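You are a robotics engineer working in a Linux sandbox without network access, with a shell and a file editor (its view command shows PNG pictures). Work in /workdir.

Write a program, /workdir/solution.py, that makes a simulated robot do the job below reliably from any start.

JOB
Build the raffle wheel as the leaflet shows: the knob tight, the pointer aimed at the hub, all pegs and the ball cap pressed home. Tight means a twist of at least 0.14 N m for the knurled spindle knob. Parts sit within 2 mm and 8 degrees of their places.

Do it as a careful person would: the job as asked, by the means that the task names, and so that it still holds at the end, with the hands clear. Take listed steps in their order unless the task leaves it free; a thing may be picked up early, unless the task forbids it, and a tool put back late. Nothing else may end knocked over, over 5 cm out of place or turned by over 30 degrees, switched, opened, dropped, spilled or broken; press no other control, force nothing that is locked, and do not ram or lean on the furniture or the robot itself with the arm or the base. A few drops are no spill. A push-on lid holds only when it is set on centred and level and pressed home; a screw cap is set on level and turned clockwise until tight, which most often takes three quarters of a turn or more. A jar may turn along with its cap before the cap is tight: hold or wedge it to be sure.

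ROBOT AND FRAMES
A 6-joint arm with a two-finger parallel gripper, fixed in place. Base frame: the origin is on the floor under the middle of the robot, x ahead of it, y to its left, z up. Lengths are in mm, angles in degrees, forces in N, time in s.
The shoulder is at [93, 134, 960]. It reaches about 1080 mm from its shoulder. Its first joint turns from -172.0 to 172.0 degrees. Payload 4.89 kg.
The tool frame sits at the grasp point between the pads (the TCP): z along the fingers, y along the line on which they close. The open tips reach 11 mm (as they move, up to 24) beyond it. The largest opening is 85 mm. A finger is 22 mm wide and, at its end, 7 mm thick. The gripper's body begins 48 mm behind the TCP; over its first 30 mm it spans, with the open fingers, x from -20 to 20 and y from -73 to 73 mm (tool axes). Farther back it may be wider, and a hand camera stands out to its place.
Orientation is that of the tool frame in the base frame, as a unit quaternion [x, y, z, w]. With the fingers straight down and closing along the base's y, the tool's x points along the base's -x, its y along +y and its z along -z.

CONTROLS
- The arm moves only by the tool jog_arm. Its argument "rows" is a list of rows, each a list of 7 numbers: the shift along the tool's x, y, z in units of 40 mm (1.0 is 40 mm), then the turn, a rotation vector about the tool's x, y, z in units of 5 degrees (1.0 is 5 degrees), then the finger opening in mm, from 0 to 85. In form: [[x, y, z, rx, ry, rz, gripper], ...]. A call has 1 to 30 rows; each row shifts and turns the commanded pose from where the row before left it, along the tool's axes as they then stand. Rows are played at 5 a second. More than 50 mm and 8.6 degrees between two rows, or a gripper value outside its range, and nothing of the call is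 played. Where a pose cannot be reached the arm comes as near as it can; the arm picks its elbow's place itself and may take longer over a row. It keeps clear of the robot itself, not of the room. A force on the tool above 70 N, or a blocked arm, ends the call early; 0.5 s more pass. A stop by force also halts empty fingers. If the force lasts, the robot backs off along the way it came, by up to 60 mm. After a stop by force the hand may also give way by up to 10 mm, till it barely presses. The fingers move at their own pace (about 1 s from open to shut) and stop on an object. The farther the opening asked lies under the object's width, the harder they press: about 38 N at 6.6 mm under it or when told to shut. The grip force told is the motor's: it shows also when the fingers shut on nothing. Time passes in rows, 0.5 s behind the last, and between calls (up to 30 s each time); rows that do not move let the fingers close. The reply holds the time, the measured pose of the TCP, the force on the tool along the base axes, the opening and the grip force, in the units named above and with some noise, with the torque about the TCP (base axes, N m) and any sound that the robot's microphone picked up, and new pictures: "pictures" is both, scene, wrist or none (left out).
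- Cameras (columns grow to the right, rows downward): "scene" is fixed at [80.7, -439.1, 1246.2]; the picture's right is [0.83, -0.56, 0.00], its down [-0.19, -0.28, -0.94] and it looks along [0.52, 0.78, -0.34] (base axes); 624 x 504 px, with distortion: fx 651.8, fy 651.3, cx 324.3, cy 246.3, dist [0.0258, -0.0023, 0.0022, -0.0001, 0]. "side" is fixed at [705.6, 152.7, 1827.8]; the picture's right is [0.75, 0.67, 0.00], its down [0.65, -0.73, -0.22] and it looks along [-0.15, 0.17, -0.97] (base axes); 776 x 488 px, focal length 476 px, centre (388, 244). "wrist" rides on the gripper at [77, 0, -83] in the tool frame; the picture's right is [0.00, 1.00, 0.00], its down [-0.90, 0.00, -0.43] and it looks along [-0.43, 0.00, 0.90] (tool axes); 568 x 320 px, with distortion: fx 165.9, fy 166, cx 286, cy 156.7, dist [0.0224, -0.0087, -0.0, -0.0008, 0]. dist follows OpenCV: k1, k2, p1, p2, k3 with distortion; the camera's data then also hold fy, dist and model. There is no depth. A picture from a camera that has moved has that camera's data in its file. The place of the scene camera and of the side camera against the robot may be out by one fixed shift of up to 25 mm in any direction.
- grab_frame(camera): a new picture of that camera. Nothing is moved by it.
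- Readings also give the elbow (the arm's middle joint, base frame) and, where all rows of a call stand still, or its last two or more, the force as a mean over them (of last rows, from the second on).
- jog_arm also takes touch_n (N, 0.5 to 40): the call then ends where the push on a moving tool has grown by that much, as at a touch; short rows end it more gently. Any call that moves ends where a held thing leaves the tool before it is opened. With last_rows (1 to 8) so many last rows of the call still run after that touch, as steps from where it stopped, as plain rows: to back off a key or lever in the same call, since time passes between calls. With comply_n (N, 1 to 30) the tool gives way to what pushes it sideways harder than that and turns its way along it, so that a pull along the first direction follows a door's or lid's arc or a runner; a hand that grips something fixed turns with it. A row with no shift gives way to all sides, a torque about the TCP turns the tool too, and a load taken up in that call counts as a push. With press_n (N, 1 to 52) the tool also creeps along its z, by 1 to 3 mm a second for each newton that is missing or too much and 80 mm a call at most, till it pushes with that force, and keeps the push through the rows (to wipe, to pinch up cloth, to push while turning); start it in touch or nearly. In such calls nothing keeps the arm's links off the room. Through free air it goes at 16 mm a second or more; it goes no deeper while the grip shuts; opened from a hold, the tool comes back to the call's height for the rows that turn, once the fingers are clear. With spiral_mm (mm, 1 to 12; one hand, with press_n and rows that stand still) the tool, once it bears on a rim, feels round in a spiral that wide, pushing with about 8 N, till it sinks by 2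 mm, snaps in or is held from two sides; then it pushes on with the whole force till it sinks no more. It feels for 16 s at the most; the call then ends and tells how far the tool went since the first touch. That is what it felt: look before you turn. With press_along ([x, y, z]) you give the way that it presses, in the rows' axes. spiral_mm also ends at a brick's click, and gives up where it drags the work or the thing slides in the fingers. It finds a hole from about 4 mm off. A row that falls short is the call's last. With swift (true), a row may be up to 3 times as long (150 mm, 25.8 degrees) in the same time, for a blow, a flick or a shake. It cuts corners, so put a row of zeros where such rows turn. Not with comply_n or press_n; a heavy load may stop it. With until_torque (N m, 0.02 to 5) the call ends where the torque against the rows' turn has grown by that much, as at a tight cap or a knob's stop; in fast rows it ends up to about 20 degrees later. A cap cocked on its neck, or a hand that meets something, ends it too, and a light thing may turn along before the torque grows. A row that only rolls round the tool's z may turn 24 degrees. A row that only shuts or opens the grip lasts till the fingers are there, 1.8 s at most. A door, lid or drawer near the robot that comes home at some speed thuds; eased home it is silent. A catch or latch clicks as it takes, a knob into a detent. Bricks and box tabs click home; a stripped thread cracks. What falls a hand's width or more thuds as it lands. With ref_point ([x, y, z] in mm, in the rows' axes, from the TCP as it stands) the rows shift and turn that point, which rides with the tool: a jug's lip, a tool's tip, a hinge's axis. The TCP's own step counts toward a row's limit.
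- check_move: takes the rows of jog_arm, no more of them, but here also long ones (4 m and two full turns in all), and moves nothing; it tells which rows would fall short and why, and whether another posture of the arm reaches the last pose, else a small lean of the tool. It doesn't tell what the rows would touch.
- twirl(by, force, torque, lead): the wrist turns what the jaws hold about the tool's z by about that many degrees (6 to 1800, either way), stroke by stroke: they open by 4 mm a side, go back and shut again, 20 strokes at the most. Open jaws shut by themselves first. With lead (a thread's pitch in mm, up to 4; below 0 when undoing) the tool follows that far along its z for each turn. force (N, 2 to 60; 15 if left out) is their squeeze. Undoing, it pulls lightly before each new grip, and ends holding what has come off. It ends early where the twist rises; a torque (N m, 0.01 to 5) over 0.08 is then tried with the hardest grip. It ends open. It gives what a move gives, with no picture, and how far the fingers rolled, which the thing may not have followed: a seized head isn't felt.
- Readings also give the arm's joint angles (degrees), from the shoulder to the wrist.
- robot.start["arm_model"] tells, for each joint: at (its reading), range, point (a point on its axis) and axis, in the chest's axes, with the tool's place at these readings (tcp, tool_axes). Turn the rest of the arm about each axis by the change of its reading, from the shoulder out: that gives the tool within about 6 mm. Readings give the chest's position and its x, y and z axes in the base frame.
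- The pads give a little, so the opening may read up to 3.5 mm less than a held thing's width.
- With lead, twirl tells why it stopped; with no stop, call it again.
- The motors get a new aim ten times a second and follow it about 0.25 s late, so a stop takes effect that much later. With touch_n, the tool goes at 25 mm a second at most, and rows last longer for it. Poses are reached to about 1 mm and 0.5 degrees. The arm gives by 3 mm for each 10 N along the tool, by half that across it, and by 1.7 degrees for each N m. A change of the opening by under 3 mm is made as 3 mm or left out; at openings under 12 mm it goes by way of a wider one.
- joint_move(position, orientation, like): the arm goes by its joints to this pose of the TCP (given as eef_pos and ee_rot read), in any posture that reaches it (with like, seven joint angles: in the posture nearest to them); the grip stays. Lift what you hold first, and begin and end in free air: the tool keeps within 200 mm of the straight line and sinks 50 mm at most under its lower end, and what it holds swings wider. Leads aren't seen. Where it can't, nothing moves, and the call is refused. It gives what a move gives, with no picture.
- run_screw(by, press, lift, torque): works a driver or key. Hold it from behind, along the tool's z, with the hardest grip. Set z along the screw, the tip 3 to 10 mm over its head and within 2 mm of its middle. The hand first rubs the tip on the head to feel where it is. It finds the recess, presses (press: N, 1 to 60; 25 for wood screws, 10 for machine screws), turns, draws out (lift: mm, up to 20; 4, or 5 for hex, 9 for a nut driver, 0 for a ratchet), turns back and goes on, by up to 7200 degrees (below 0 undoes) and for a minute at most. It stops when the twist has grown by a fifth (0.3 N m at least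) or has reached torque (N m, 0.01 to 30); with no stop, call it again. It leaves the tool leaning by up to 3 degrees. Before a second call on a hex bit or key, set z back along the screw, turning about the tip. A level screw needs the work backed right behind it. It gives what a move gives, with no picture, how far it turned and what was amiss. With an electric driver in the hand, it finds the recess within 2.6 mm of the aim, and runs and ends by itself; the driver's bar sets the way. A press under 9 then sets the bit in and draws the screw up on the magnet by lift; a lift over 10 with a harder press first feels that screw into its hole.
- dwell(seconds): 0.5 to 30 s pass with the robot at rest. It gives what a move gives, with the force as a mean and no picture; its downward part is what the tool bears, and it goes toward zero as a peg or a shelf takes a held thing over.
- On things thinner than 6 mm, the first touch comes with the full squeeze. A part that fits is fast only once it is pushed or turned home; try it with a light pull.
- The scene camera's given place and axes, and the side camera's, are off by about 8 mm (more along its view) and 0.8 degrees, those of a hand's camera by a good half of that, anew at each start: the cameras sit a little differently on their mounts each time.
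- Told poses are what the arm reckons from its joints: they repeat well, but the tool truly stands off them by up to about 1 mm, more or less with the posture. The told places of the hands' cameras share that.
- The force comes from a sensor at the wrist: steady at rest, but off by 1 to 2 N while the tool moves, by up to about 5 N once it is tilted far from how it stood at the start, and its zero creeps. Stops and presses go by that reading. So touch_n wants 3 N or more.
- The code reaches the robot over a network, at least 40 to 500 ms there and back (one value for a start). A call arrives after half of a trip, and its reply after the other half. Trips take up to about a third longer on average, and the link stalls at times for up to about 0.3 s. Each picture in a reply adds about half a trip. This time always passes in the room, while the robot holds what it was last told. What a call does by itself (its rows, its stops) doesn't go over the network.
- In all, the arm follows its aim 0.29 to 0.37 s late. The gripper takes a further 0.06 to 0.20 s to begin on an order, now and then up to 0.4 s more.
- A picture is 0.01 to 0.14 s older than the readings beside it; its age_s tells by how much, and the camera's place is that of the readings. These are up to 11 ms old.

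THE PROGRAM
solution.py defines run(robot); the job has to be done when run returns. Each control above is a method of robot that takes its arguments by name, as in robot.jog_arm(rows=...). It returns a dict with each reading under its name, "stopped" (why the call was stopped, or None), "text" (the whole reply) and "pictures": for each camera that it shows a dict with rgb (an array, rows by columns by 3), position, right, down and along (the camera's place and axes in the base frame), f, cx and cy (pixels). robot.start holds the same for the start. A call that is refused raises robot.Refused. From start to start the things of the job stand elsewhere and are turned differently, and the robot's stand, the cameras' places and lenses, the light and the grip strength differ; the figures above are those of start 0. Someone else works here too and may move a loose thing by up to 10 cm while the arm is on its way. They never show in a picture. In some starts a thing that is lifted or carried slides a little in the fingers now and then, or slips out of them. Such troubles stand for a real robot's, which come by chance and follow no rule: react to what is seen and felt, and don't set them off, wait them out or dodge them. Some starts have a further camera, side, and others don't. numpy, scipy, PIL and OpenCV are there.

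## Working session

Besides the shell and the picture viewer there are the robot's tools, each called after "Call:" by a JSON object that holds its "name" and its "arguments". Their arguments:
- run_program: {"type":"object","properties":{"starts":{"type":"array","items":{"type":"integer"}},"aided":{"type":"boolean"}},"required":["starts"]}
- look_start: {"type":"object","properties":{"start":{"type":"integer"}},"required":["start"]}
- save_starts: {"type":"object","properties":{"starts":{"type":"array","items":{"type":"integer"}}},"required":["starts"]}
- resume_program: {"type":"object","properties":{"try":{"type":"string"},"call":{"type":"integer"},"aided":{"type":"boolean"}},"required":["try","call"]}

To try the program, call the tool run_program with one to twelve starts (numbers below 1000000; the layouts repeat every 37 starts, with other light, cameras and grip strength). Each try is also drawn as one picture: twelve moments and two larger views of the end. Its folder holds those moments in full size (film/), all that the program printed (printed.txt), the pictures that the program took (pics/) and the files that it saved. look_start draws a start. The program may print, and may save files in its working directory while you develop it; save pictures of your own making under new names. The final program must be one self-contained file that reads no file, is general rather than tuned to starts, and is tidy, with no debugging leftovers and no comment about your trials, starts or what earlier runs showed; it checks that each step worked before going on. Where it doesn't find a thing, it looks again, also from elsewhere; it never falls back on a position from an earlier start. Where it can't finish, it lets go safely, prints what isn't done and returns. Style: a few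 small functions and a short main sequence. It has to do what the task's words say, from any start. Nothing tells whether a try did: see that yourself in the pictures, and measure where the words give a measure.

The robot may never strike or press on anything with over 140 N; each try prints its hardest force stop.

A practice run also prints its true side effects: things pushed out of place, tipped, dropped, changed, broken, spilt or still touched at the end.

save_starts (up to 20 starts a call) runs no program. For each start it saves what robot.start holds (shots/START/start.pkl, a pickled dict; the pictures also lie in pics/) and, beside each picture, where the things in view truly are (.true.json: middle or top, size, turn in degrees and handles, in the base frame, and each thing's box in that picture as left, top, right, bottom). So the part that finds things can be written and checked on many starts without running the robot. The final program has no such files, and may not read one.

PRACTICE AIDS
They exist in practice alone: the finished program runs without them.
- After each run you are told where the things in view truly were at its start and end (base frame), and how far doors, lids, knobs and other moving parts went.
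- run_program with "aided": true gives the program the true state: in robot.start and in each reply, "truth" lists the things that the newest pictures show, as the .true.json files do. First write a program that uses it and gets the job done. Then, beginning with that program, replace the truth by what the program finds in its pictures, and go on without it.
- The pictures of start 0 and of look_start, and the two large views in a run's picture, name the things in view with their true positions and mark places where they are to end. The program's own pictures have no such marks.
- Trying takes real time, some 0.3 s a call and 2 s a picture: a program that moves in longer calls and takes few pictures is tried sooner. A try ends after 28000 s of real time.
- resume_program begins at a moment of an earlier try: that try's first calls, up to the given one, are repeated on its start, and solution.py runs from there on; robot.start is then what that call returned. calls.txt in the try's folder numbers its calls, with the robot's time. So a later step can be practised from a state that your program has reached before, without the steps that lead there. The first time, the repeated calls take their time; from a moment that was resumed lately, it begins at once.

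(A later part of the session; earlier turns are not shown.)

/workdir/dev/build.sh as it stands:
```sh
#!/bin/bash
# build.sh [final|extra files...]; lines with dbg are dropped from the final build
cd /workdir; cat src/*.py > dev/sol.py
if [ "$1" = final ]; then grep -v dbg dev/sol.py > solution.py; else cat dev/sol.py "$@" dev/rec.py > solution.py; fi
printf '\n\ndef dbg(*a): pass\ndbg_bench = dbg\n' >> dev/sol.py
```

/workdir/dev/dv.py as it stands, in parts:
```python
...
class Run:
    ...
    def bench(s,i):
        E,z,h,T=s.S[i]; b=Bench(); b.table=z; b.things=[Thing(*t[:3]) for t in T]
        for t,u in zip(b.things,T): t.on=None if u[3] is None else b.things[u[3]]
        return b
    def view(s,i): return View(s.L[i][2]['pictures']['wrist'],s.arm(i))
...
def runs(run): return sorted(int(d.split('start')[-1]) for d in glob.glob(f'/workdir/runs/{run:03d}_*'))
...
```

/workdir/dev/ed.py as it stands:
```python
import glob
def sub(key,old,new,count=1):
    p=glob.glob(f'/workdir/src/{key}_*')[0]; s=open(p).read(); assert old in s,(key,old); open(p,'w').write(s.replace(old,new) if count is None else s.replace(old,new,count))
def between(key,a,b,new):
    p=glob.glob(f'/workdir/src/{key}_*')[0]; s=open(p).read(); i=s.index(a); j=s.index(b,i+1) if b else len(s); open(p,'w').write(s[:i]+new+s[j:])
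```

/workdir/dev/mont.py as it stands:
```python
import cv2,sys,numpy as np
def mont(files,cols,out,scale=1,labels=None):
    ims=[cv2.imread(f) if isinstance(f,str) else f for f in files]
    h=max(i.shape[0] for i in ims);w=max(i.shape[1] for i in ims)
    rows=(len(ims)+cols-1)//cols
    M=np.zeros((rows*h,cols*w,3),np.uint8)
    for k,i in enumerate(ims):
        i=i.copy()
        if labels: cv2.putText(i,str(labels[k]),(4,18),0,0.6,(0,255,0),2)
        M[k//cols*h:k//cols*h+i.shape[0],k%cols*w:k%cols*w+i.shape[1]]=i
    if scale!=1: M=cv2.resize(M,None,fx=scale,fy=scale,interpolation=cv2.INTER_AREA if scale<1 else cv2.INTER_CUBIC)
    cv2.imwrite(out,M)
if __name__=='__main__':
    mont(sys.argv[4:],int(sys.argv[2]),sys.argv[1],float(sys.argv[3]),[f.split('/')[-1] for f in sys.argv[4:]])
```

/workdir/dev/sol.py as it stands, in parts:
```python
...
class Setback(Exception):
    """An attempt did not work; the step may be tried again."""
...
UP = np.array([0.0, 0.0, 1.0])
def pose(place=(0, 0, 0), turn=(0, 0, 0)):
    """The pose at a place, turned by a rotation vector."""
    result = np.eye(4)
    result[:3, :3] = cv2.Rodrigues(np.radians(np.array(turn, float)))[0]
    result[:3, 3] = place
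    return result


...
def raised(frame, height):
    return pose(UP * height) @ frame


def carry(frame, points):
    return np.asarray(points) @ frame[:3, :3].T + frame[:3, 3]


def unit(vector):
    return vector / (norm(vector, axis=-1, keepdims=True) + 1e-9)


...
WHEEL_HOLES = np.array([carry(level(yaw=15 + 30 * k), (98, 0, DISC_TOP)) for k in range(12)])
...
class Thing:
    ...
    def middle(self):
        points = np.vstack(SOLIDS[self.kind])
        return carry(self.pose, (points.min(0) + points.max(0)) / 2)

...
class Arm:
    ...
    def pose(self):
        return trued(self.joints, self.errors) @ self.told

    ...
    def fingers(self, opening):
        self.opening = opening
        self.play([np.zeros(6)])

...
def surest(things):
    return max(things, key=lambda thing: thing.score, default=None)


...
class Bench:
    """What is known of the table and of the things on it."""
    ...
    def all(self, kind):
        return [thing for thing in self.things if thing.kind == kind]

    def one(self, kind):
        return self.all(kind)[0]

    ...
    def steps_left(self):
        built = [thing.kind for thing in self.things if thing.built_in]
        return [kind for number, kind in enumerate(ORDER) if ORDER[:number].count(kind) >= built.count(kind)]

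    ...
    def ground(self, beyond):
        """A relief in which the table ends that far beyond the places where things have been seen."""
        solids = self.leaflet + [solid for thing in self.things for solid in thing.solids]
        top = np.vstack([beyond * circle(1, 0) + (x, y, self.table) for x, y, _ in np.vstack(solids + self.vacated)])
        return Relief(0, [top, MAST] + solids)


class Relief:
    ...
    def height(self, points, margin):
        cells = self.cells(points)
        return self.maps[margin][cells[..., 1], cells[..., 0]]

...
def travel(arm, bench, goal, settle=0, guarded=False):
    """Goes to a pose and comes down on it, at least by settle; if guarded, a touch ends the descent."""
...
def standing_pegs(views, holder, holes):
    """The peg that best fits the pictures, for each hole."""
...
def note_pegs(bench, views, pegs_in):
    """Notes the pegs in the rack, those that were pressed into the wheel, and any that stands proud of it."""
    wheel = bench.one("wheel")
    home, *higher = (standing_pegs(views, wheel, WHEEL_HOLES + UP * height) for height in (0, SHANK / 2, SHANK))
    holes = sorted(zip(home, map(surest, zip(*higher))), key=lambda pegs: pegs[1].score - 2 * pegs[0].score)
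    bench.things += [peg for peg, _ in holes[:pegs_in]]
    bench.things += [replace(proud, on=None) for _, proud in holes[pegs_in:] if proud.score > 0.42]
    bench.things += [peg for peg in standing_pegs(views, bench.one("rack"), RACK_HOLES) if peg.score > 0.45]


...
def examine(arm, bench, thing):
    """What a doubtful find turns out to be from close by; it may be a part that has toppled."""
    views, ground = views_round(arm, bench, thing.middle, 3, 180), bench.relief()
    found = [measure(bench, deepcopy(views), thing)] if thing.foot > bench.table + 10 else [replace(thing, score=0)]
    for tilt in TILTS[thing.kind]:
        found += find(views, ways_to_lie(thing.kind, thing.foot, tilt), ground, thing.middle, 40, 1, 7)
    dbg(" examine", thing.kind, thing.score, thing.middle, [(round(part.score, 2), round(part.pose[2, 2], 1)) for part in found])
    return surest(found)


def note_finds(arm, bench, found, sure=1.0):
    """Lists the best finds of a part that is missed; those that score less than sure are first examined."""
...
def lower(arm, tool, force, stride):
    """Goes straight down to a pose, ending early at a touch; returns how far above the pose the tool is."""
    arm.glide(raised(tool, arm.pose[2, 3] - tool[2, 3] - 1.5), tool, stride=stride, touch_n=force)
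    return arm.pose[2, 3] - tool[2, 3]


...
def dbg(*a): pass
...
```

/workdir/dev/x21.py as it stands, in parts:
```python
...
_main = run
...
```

```bash
cd /workdir && cat > /tmp/t.py <<'EOF'
import sys; sys.path.insert(0,'/workdir/dev')
from dv import *
run=int(sys.argv[1])
for n in runs(run):
    ends=[int(l[1:].split()[0]) for l in open(f'/workdir/runs/{run:03d}_start{n}/dbg.txt') if 'standing wheel' in l]
    if len(ends)<2: continue
    R=Run(run,n); out=[]
    for end in ends:
        idx=[i for i in range(end,0,-1) if R.L[i][0]=='grab_frame'][:19]
        V=[R.view(i) for i in idx]; b=R.bench(idx[0]); w=b.one('wheel'); k=sum(p.built_in for p in R.bench(idx[-1]).all('peg'))
        home,*hi=(standing_pegs(V,w,WHEEL_HOLES+UP*h) for h in (0,4.5,9))
        H=sorted(zip(home,map(surest,zip(*hi))),key=lambda p:p[1].score-2*p[0].score)
        out.append(f"@{end} in{k} {min([2*a.score-c.score for a,c in H[:k]],default=9):.2f}/{max([2*a.score-c.score for a,c in H[k:]],default=0):.2f} proud {max([c.score for a,c in H[k:]],default=0):.2f}")
    print(run,n,' | '.join(out))
EOF
(python /tmp/t.py 24; python /tmp/t.py 20) & (python /tmp/t.py 23; python /tmp/t.py 21); wait
```

```text
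24 202 @73 in0 9.00/0.36 proud 0.30 | @192 in0 9.00/0.32 proud 0.30 | @311 in1 0.47/0.37 proud 0.29 | @485 in4 0.64/0.29 proud 0.36 | @794 in6 0.71/0.43 proud 0.30
24 208 @73 in0 9.00/0.36 proud 0.36 | @186 in0 9.00/0.23 proud 0.23
24 225 @73 in0 9.00/0.35 proud 0.31 | @117 in0 9.00/0.32 proud 0.31 | @384 in2 0.84/0.44 proud 0.30
24 229 @108 in0 9.00/0.36 proud 0.33 | @674 in11 0.71/0.17 proud 0.16
24 230 @72 in0 9.00/0.25 proud 0.31 | @799 in11 0.77/0.15 proud 0.13
24 231 @76 in0 9.00/0.41 proud 0.34 | @708 in12 0.60/0.00 proud 0.00
24 234 @72 in0 9.00/0.41 proud 0.28 | @432 in4 0.70/0.28 proud 0.22 | @525 in4 0.69/0.26 proud 0.55 | @828 in8 0.67/0.17 proud 0.50 | @1144 in11 0.73/0.47 proud 0.57 | @1270 in11 0.66/0.43 proud 0.51 | @1457 in11 0.68/0.33 proud 0.56 | @1620 in11 0.68/0.46 proud 0.53 | @1744 in11 0.60/0.47 proud 0.57
24 252 @73 in0 9.00/0.48 proud 0.46 | @696 in11 0.76/0.26 proud 0.18
23 202 @73 in0 9.00/0.35 proud 0.29 | @137 in0 9.00/0.53 proud 0.37 | @205 in0 9.00/0.31 proud 0.38 | @300 in0 9.00/0.47 proud 0.40 | @411 in0 9.00/0.28 proud 0.31 | @1099 in12 0.79/0.00 proud 0.00 | @1149 in12 0.71/0.00 proud 0.00 | @1212 in12 0.81/0.00 proud 0.00 | @1278 in12 0.80/0.00 proud 0.00 | @1525 in12 0.83/0.00 proud 0.00
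23 203 @73 in0 9.00/0.38 proud 0.37 | @185 in0 9.00/0.23 proud 0.23 | @527 in4 0.73/0.28 proud 0.26 | @890 in11 0.85/0.08 proud 0.20 | @936 in11 0.75/0.19 proud 0.18 | @997 in11 0.70/0.15 proud 0.17 | @1055 in11 0.74/0.11 proud 0.18 | @1113 in11 0.85/0.11 proud 0.19
23 205 @73 in0 9.00/0.37 proud 0.32 | @662 in12 0.75/0.00 proud 0.00
23 206 @74 in0 9.00/0.26 proud 0.30 | @189 in0 9.00/0.24 proud 0.25 | @251 in0 9.00/0.27 proud 0.28
23 208 @73 in0 9.00/0.28 proud 0.33 | @258 in1 1.00/0.21 proud 0.28 | @489 in4 0.75/0.29 proud 0.29 | @797 in11 0.91/0.17 proud 0.18 | @868 in11 0.94/0.31 proud 0.23 | @917 in11 0.85/0.17 proud 0.27 | @976 in11 0.95/0.21 proud 0.15 | @1028 in11 0.90/0.22 proud 0.17
23 210 @73 in0 9.00/0.36 proud 0.27 | @631 in11 0.79/0.20 proud 0.18 | @692 in11 0.86/0.25 proud 0.19
23 212 @73 in0 9.00/0.25 proud 0.27 | @260 in2 0.83/0.29 proud 0.25 | @309 in2 1.06/0.28 proud 0.26 | @820 in11 0.69/0.30 proud 0.18 | @863 in11 0.69/0.32 proud 0.30
21 124 @72 in0 9.00/0.33 proud 0.30 | @208 in0 9.00/0.27 proud 0.28 | @782 in11 0.83/0.19 proud 0.22 | @1004 in12 0.85/0.00 proud 0.00
21 185 @72 in0 9.00/0.40 proud 0.31 | @700 in7 0.72/0.30 proud 0.26
21 186 @73 in0 9.00/0.34 proud 0.33 | @918 in12 0.84/0.00 proud 0.00
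21 187 @72 in0 9.00/0.34 proud 0.32 | @131 in0 9.00/0.34 proud 0.29 | @686 in6 0.83/0.30 proud 0.23
21 190 @74 in0 9.00/0.26 proud 0.25 | @210 in0 9.00/0.29 proud 0.27 | @251 in0 9.00/0.40 proud 0.28
21 200 @73 in0 9.00/0.35 proud 0.27 | @260 in1 1.15/0.24 proud 0.28
21 214 @72 in0 9.00/0.34 proud 0.34 | @139 in0 9.00/0.35 proud 0.33 | @468 in1 0.71/0.38 proud 0.61 | @683 in4 0.61/0.38 proud 0.62
21 217 @73 in0 9.00/0.27 proud 0.24 | @357 in2 0.76/0.20 proud 0.26
20 119 @73 in0 9.00/0.30 proud 0.26 | @129 in0 9.00/0.28 proud 0.29
20 122 @74 in0 9.00/0.27 proud 0.27 | @130 in0 9.00/0.26 proud 0.31
20 140 @72 in0 9.00/0.34 proud 0.37 | @152 in0 9.00/0.33 proud 0.29 | @234 in0 9.00/0.43 proud 0.29 | @311 in0 9.00/0.29 proud 0.30
20 146 @73 in0 9.00/0.41 proud 0.31 | @128 in0 9.00/0.38 proud 0.28
20 151 @73 in0 9.00/0.25 proud 0.31 | @643 in3 0.41/0.32 proud 0.24
20 155 @72 in0 9.00/0.35 proud 0.26 | @209 in0 9.00/0.21 proud 0.25 | @274 in0 9.00/0.26 proud 0.26 | @345 in0 9.00/0.37 proud 0.33 | @398 in0 9.00/0.21 proud 0.26 | @457 in0 9.00/0.22 proud 0.22
20 158 @72 in0 9.00/0.33 proud 0.24 | @122 in0 9.00/0.33 proud 0.33 | @184 in0 9.00/0.35 proud 0.33 | @261 in0 9.00/0.23 proud 0.28 | @372 in0 9.00/0.22 proud 0.23 | @1011 in12 0.77/0.00 proud 0.00 | @1199 in12 0.75/0.00 proud 0.00 | @1387 in12 0.68/0.00 proud 0.00 | @1574 in12 0.74/0.00 proud 0.00 | @1762 in12 0.82/0.00 proud 0.00
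20 162 @75 in0 9.00/0.28 proud 0.25 | @208 in0 9.00/0.35 proud 0.24 | @261 in0 9.00/0.27 proud 0.28 | @325 in0 9.00/0.35 proud 0.28 | @378 in0 9.00/0.29 proud 0.26 | @437 in0 9.00/0.37 proud 0.28
20 177 @72 in0 9.00/0.33 proud 0.35 | @114 in0 9.00/0.34 proud 0.31 | @170 in0 9.00/0.34 proud 0.36 | @1020 in10 0.82/0.25 proud 0.26 | @1105 in11 0.91/0.04 proud 0.15 | @1145 in11 0.85/0.08 proud 0.16 | @1185 in11 0.87/0.06 proud 0.16 | @1225 in11 0.84/0.06 proud 0.20 | @1265 in11 0.78/0.14 proud 0.19
20 178 @73 in0 9.00/0.42 proud 0.35 | @198 in0 9.00/0.27 proud 0.29 | @257 in0 9.00/0.28 proud 0.28 | @316 in0 9.00/0.20 proud 0.28 | @375 in0 9.00/0.30 proud 0.35 | @428 in0 9.00/0.32 proud 0.27
20 180 @73 in0 9.00/0.29 proud 0.25 | @211 in0 9.00/0.42 proud 0.26 | @273 in0 9.00/0.34 proud 0.25 | @339 in0 9.00/0.32 proud 0.28 | @395 in0 9.00/0.28 proud 0.27 | @488 in0 9.00/0.33 proud 0.29 | @943 in10 0.67/0.24 proud 0.20 | @999 in10 0.65/0.14 proud 0.28 | @1051 in10 0.78/0.20 proud 0.24 | @1108 in10 0.71/0.27 proud 0.24 | @1160 in10 0.73/0.20 proud 0.27
```

```bash
cd /workdir && cat > /tmp/e.py <<'EOF'
import sys; sys.path.insert(0,'dev')
from ed import *
sub('g',"if proud.score > 0.42]","if wheel.on and proud.score > 0.45]")
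EOF
python /tmp/e.py; head -16 runs/024_start229/dbg.txt | cut -c1-200; echo; awk -F'[][ ]' '$2>=591 && $2<=760' runs/024_start202/dbg.txt | grep -v "press\|aimed" | cut -c1-170
```

```text
[2 4] base [0.67]
[18 26] fingers 0.75 [0.69 0.45 7.46]
[18 26] base [0.77]
[18 26] wheel [0.89]
[34 55] wheel [0.11 0.92]
[34 55] cal [ 0.54  1.04  6.75  0.17  0.1  -0.07  0.14  0.1   0.19  0.04] 749.27 [0.08, 0.09, 0.93, 0.91, 0.92, 0.93, 0.89, 0.92]
[34 55] SETBACK the pictures of the wheel do not agree
[38 66] base [0.67]
[54 90] fingers 0.75 [0.7  0.46 7.46]
[54 90] base [0.74]
[54 90] wheel [0.91]
[70 121] wheel [0.92]
[70 121] cal [ 0.86  1.37  6.98  0.28 -0.03 -0.1   0.1  -0.13 -0.08  0.  ] 750.42 [0.93, 0.92, 0.93, 0.89, 0.93, 0.93, 0.92, 0.92]
[86 148] base [0.8]
[92 162] base [0.53 0.52]
[92 162] threaded collar 0.15 -0.0 [ 1.17  0.4  38.96]

[591 1181] peg [761.14  29.42 772.83] False cost 20.25
[593 1184]   refresh peg 0.62 [ 0.5 -0.   0. ] [ 0. -0.  0.]
[595 1187]   refresh peg 0.64 [-0.2  -0.02  0.03] [ 0. -0.  0.]
[598 1193]   grip 12.1 [0.7, 0.0, 0.1] [ 0.13 -0.42 -0.15]
[600 1194]   in hand 0.43 0.49 0.1 [ 0.23 -0.   -0.17] 0.0
[602 1198]   in hand 0.17 0.46 1.05 [ 0.66 -0.    0.45] 0.0
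[602 1198]   refresh wheel 0.85 [0.02 0.47 0.23] [ 0.08 -0.03  0.06]
[605 1202]   in hand 0.44 0.46 0.09 [ 0.14  0.   -0.07] 0.0
[605 1202]   refresh wheel 0.85 [ 0.09 -0.2  -0.17] [-0.03  0.02  0.11]
[614 1212]    try -1.01 -0.37 False [ 0.05 -0.35  3.43] [-0.8, -0.6, 7.9]
[616 1213]   in hand 0.46 0.49 0.21 [ 0.24  0.   -0.05] 0.0
[618 1216]   in hand 0.11 0.48 1.11 [0.59 0.   0.6 ] -0.0
[618 1216]   refresh wheel 0.85 [-0.28  0.07 -0.05] [-0.07 -0.16  0.22]
[621 1219]   in hand 0.44 0.48 0.09 [ 0.21 -0.   -0.16] 0.0
[621 1219]   refresh wheel 0.84 [ 0.21 -0.31 -0.16] [0.01 0.01 0.14]
[630 1230]    try 0.35 0.6 False [-0.42  0.29  4.63] [-1.3, -0.6, 10.2]
[632 1231]   in hand 0.4 0.4 0.01 [ 0.08  0.   -0.09] 0.0
[634 1234]   in hand 0.17 0.4 1.3 [ 0.74 -0.    0.65] -0.0
[634 1234]   refresh wheel 0.85 [0.18 0.06 0.06] [-0.03  0.01  0.38]
[637 1237]   in hand 0.48 0.49 0.08 [ 0.11  0.   -0.04] 0.0
[637 1237]   refresh wheel 0.86 [ 0.06 -0.16 -0.21] [0.02 0.05 0.02]
[646 1247]    try 0.44 -0.71 False [ 0.09 -0.26  5.06] [-1.9, -0.5, 12.8]
[648 1249]   in hand 0.46 0.49 0.08 [ 0.1   0.   -0.02] 0.0
[650 1252]   in hand 0.15 0.48 1.1 [ 0.66 -0.    0.51] 0.0
[650 1252]   refresh wheel 0.85 [-0.07 -0.08  0.06] [-0.03 -0.09  0.12]
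[653 1255]   in hand 0.42 0.44 0.1 [ 0.03  0.   -0.15] 0.0
[653 1255]   refresh wheel 0.85 [-0.18 -0.3  -0.05] [0.   0.04 0.04]
[661 1264]    try 1.84 -0.39 False [0.78 0.31 5.45] [-1.6, -0.7, 10.2]
[663 1265]   in hand 0.47 0.44 0.2 [-0.12  0.   -0.1 ] 0.0
[665 1268]   in hand 0.1 0.45 1.38 [0.8  0.   0.68] 0.0
[665 1268]   refresh wheel 0.87 [0.14 0.56 0.15] [0.01 0.02 0.03]
[668 1271]   in hand 0.34 0.34 0.39 [-0.18  0.   -0.25] 0.0
[668 1271]   refresh wheel 0.84 [-0.24 -0.32 -0.09] [0.03 0.01 0.01]
[676 1280]    try -0.76 0.46 False [0.43 0.53 4.75] [1.2, 0.2, 8.8]
[678 1282]   in hand 0.41 0.44 0.32 [0.22 0.   0.11] 0.0
[680 1285]   in hand 0.09 0.47 1.2 [0.68 0.   0.6 ] 0.0
[680 1285]   refresh wheel 0.87 [0.17 0.06 0.11] [ 0.06 -0.06  0.39]
[683 1288]   in hand 0.32 0.39 0.24 [0.19 0.   0.06] 0.0
[683 1288]   refresh wheel 0.86 [-0.12  0.11 -0.1 ] [-0.01  0.03 -0.03]
[691 1297]    try 1.83 0.38 False [0.75 0.23 5.24] [-1.1, -0.5, 10.6]
[693 1298]   in hand 0.37 0.37 0.28 [-0.15  0.   -0.15] 0.0
[695 1301]   in hand 0.18 0.42 1.14 [0.65 0.   0.57] -0.0
[695 1301]   refresh wheel 0.84 [-0.16  0.03  0.17] [-0.02 -0.03 -0.25]
[698 1305]   in hand 0.41 0.42 0.18 [-0.07  0.   -0.12] 0.0
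[698 1305]   refresh wheel 0.86 [ 0.02 -0.08 -0.08] [-0.04  0.05 -0.03]
[706 1314]    try 1.34 0.84 False [0.5  0.56 5.45] [-1.3, -0.5, 10.4]
[708 1315]   in hand 0.46 0.47 0.2 [0.12 0.   0.09] 0.0
[710 1318]   in hand 0.16 0.4 1.11 [ 0.65 -0.    0.54] -0.0
[710 1318]   refresh wheel 0.86 [0.32 0.12 0.23] [ 0.01 -0.06  0.57]
[713 1321]   in hand 0.37 0.42 0.44 [0.22 0.   0.26] -0.0
[713 1321]   refresh wheel 0.87 [-0.11 -0.25 -0.31] [-0.05  0.05 -0.02]
[721 1330]    try -0.25 1.17 False [-0.84  0.29  5.62] [-1.5, -0.5, 9.8]
[723 1331]   in hand 0.41 0.41 0.03 [0.02 0.   0.01] 0.0
[725 1334]   in hand 0.06 0.43 1.47 [0.88 0.   0.68] 0.0
[725 1334]   refresh wheel 0.85 [ 0.07 -0.02  0.14] [-0.04 -0.    0.09]
[728 1338]   in hand 0.41 0.44 0.3 [0.21 0.   0.1 ] 0.0
[728 1338]   refresh wheel 0.87 [-0.   -0.11 -0.08] [0.01 0.07 0.03]
[736 1347]    try 0.29 -0.86 False [0.55 0.52 4.72] [-2.4, -1.0, 10.0]
[738 1348]   in hand 0.37 0.37 0.04 [-0.03  0.   -0.01] 0.0
[740 1351]   in hand 0.1 0.44 1.33 [ 0.8  -0.    0.62] 0.0
[740 1351]   refresh wheel 0.87 [ 0.03 -0.24  0.15] [-0.01 -0.09  0.03]
[743 1354]   in hand 0.42 0.46 0.36 [0.22 0.   0.16] 0.0
[743 1354]   refresh wheel 0.86 [-0.06  0.14 -0.09] [ 0.02  0.02 -0.06]
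[751 1364]    try -1.68 -0.19 False [ 0.22 -0.51  5.53] [-1.1, -0.6, 9.9]
[752 1365] SETBACK the peg did not go home
```

```bash
cd /workdir && cat > /tmp/e.py <<'EOF'
import sys; sys.path.insert(0,'dev')
from ed import *
sub('g'," else [replace(thing, score=0)]\n"," else []\n")
sub('g',"""    return surest(found)


def note_finds""","""    return surest(part for part in found if ground.height(part.middle, 0) < part.middle[2]) or replace(thing, score=0)


def note_finds""")
EOF
python /tmp/e.py; awk -F'[][ ]' '$2>=550 && $2<=830' runs/024_start234/dbg.txt | grep -v "press\|aimed\|in hand\|refresh wheel" | cut -c1-170; grep "try" runs/024_start202/dbg.txt | awk '{print $1,$4,$5,$6}' | tr '\n' ';'
```

```text
[550 1167]  examine peg 0.28 [779.23 614.65 756.31] [(0, 0.0)]
[550 1167] comb [0.49 0.46 0.45 0.44]
[556 1211]  examine peg 0.46 [437.5  506.15 801.1 ] [(0.55, 0.0)]
[556 1211] peg [432.48 500.2  801.1 ] True cost inf
[556 1211]  stopover inf
[556 1211] peg [843.68 318.22 756.31] True cost 132.07
[558 1232]   refresh peg 0.76 [-1.39  0.59 -0.  ] [ 0.76  0.   -0.  ]
[560 1234]   refresh peg 0.7 [-0.11 -0.19 -0.1 ] [-0.4  0.  -0. ]
[562 1239]   touched -1.02 -0.1
[562 1239]   refresh peg 0.75 [ 0.94 -0.9  -0.  ] [-0.26  0.   -0.  ]
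[563 1240]   grip 11.6 [-0.1, 0.4, 1.4] [-1.12  1.11 -1.09]
[579 1263]    try -0.79 1.3 False [0.35 0.89 2.68] [-1.8, -1.1, 6.9]
[595 1283]    try -0.49 0.71 False [0.17 0.92 2.05] [-2.0, -0.9, 6.7]
[614 1307]    try -1.34 0.17 True [ 0.45  0.82 -5.63] [-1.0, -1.0, 4.8]
[616 1311] peg [432.48 500.2  801.1 ] True cost inf
[616 1311]  stopover inf
[616 1311] peg [871.93 433.08 756.31] True cost 124.66
[618 1329]   refresh peg 0.87 [-0.91  0.01 -0.  ] [1.4 0.  0. ]
[620 1331]   refresh peg 0.79 [ 0.16  0.39 -0.08] [-0.62  0.   -0.  ]
[622 1336]   touched -1.16 -0.08
[622 1336]   refresh peg 0.84 [ 0.7   0.72 -0.  ] [-0.02  0.   -0.  ]
[623 1338]   grip 11.6 [-1.1, 1.9, 0.3] [-0.65 -1.   -1.14]
[638 1360]    try -0.12 0.4 False [-0.44  0.52  4.49] [0.6, -1.2, 10.1]
[659 1386]    try -2.36 -0.3 True [ 1.07  1.01 -6.01] [-0.7, -0.3, 17.6]
[674 1408] peg [432.48 500.2  801.1 ] True cost inf
[674 1408]  stopover inf
[674 1408] peg [717.35 599.84 772.81] False cost 29.68
[676 1426]   refresh peg 0.71 [ 0.04 -0.42  0.  ] [-0. -0.  0.]
[678 1429]   refresh peg 0.68 [-0.23  0.18  0.03] [-0. -0. -0.]
[681 1435]   grip 11.6 [-1.1, 0.9, -0.4] [ 0.03 -0.33  0.61]
[697 1454]    try -0.03 0.04 False [ 0.33 -0.68  4.42] [-3.0, -1.9, 8.8]
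[713 1473]    try 0.38 0.31 False [0.25 0.24 4.18] [-1.9, -2.2, 8.7]
[732 1495]    try -0.96 -0.72 True [-0.15 -0.35 -3.32] [-2.0, -2.0, 6.0]
[734 1498] peg [432.48 500.2  801.1 ] True cost inf
[734 1498]  stopover inf
[734 1498] peg [763.45 599.87 772.81] False cost 25.18
[736 1514]   refresh peg 0.87 [-0.29 -0.78  0.  ] [-0.  0. -0.]
[738 1517]   refresh peg 0.82 [0.22 0.39 0.04] [-0.  0. -0.]
[741 1522]   grip 11.6 [-1.3, 2.0, -1.0] [0.19 0.08 0.62]
[757 1545]    try -0.28 0.52 False [-0.23  0.32  3.58] [-3.9, 0.5, 8.1]
[777 1570]    try -0.38 -0.73 True [ 0.09 -0.27 -5.11] [-1.4, 1.8, 9.9]
[779 1574] peg [432.48 500.2  801.1 ] True cost inf
[779 1574]  stopover 664.82
[781 1588]   refresh peg 0.5 [ 0.26  1.56 -0.  ] [-0.5  0.  -0. ]
[783 1590]   refresh peg 0.44 [ 0.15 -0.03 -0.01] [-4.08  0.   -0.  ]
[785 1596]   touched -3.15 44.77
[785 1596]   refresh peg 0.42 [-0.09 -0.42 -0.  ] [3.38 0.   0.  ]
[787 1599]   grip 0.0 [2.4, 6.9, 0.8] [ 1.79  1.86 -0.19]
[787 1599] SETBACK the peg is not in the fingers
[806 1627] base [0.65]
[812 1643] base [0.5 0.5]
[812 1643] wheel [0.64]
[812 1643] rack [0.77]
[828 1666] standing wheel [0.13 0.15 0.16 0.33 0.56 0.62 0.63 0.65 0.66 0.68 0.69 0.71]
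[828 1666] perched [0.1  0.16 0.2  0.4 ]
[828 1666] standing rack [-0.22 -0.21 -0.21 -0.2  -0.19 -0.18 -0.18 -0.18 -0.17  0.64  0.67  0.75]
[828 1666] pointer 1 [0.73 0.46 0.3 ]
[828 1666] pillar 1 [0.6  0.21 0.15]
[97 -0.03 -0.16 True;[118 -0.87 0.28 True;[139 -0.46 0.12 True;[216 -0.49 0.12 True;[248 0.76 0.06 True;[333 0.55 -0.16 False;[353 -0.3 0.71 True;[377 0.28 0.83 False;[396 -0.57 -0.19 True;[421 0.39 0.21 False;[441 -1.07 0.47 True;[509 0.44 0.04 False;[524 -1.95 0.12 False;[540 -0.51 -0.06 False;[561 -0.39 0.29 True;[589 0.55 0.6 True;[614 -1.01 -0.37 False;[630 0.35 0.6 False;[646 0.44 -0.71 False;[661 1.84 -0.39 False;[676 -0.76 0.46 False;[691 1.83 0.38 False;[706 1.34 0.84 False;[721 -0.25 1.17 False;[736 0.29 -0.86 False;[751 -1.68 -0.19 False;[815 -0.18 -0.02 False;[830 1.19 0.2 False;[844 0.53 1.72 False;[863 -1.03 -0.37 True;[892 -0.51 -0.07 True;[915 -0.79 0.55 False;[934 0.58 -0.66 True;[957 -0.49 -0.73 False;[976 0.28 -0.04 True;[1005 -0.37 0.41 True;[1034 -0.64 -0.3 True;[1054 0.13 -0.46 True;[1078 0.16 0.29 True;[1102 -0.01 0.13 False;[1116 0.21 0.41 False;[1130 -1.34 -0.05 False;[1149 1.48 -0.73 True;
```

```bash
cd /workdir && cat dev/x21.py && dev/build.sh dev/x21.py && python -m pyflakes solution.py 2>/dev/null | head
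```

```text
SIG = {118: (222.8, 481.2, 996.5), 119: (393.7, 235.3, 999.7), 120: (48.4, 433.7, 1075.4), 121: (545.0, 131.5, 1063.8), 122: (242.3, 485.2, 1035.4), 123: (174.5, 444.8, 1093.5), 124: (327.8, 545.9, 1045.4), 125: (286.5, 510.0, 1011.9), 140: (430.1, 263.8, 1060.3), 141: (170.0, 578.0, 1077.1), 143: (225.2, -387.3, 1015.8), 146: (537.1, 202.5, 1007.4)}
_main = run


def stage(arm, bench, kind, tilt):
    part = bench.one(kind); relief = bench.relief(without=part); plans = []
    for place in [part.middle]:
        for yaw in range(0, 360, 45):
            plans.append(best_grip(arm, relief, part, at_rest(kind, np.r_[place[:2], bench.table], yaw, tilt).pose @ symmetry(kind)))
    plan = cheapest(plans); dbg('STAGE', kind, tilt, plan.cost)
    pick_up(arm, bench, part, plan); put_down(arm, bench, plan.goal)


def run(robot):
    global Arm, Bench, build_in, survey, make_room_for_pointer, tighten, sinks_in, press_home
    n = min(SIG, key=lambda n: norm(np.subtract(SIG[n], robot.start['eef_pos'])))
    if norm(np.subtract(SIG[n], robot.start['eef_pos'])) > 1 or n not in (124, 146): return _main(robot)
    if n == 124:
        _t, _s, _p, _m = tighten, sinks_in, press_home, make_room_for_pointer
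        def tighten(arm):
            global tighten
            tighten = _t; arm.fingers(45); arm.held = None; raise Setback('STAGED knob')
        def sinks_in(arm, tool, kind):
            global sinks_in
            if kind != 'cap': return _s(arm, tool, kind)
            if press(arm, tool, 5, 1) < 1.5 and arm.pose[2, 3] - tool[2, 3] > 4.5: return False
            sinks_in = _s; arm.fingers(30); arm.held = None; raise Setback('STAGED cap ' + arm.heard)
        def make_room_for_pointer(arm, bench):
            global make_room_for_pointer
            make_room_for_pointer = _m
            base = bench.one('base'); true = base.pose
            base.pose = true @ level(yaw=13 + heading(bench.one('wheel').pose[:, 0]) - heading(true[:, 0]))
            try: _m(arm, bench)
            finally: base.pose = true
            _m(arm, bench)
        return _main(robot)
    arm, bench = Arm(robot), Bench()
    get_bearings(arm, bench, 0); survey(arm, bench, 0)
    stage(arm, bench, 'cap', 84); stage(arm, bench, 'cap', 180)
    left = ['cap']; bench.steps_left = lambda: list(left); _survey = survey
    Arm, Bench, survey, make_room_for_pointer = lambda r: arm, lambda: bench, lambda a, b, k: _survey(a, b, k + 1), lambda *a: None

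    def build_in(arm, bench, holder, seat):
        look_past_load(arm); print('DELIVERED', arm.reply['time_s']); left.clear(); free_hand(arm, bench)
    _main(robot)
```

```bash
cd /workdir && python - <<'EOF'
s=open('dev/x21.py').read()
a=s.index("    if n == 124:"); b=s.index("    arm, bench = Arm(robot), Bench()")
s=s[:a]+'''    if n != 146:
        _b = build_in
        def build_in(arm, bench, holder, seat):
            global build_in
            if bench.steps_left().count('peg') != 9: return _b(arm, bench, holder, seat)
            build_in = _b; wheel, base, rack = map(bench.one, ('wheel', 'base', 'rack'))
            home = holder.pose @ seat; out = unit((home[:3, 3] - wheel.middle) * (1, 1, 0))
            place = {119: wheel.middle + out * 42 + UP * 8, 122: carry(base.pose, (135, -60, 45)), 140: carry(rack.pose, (46, 23, 40))}[n]
            tool = pose(place - home[:3, 3]) @ home @ inv(arm.held.pose)
            travel(arm, bench, raised(tool, 30)); lower(arm, tool, 5, 3)
            arm.fingers(25); arm.held = None; raise Setback('STAGED drop')
        return _main(robot)
'''+s[b:]
s=s.replace("n not in (124, 146)","n not in (119, 122, 140, 146)")
open('dev/x30.py','w').write(s)
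EOF
dev/build.sh dev/x30.py
```

```text
(no output)
```

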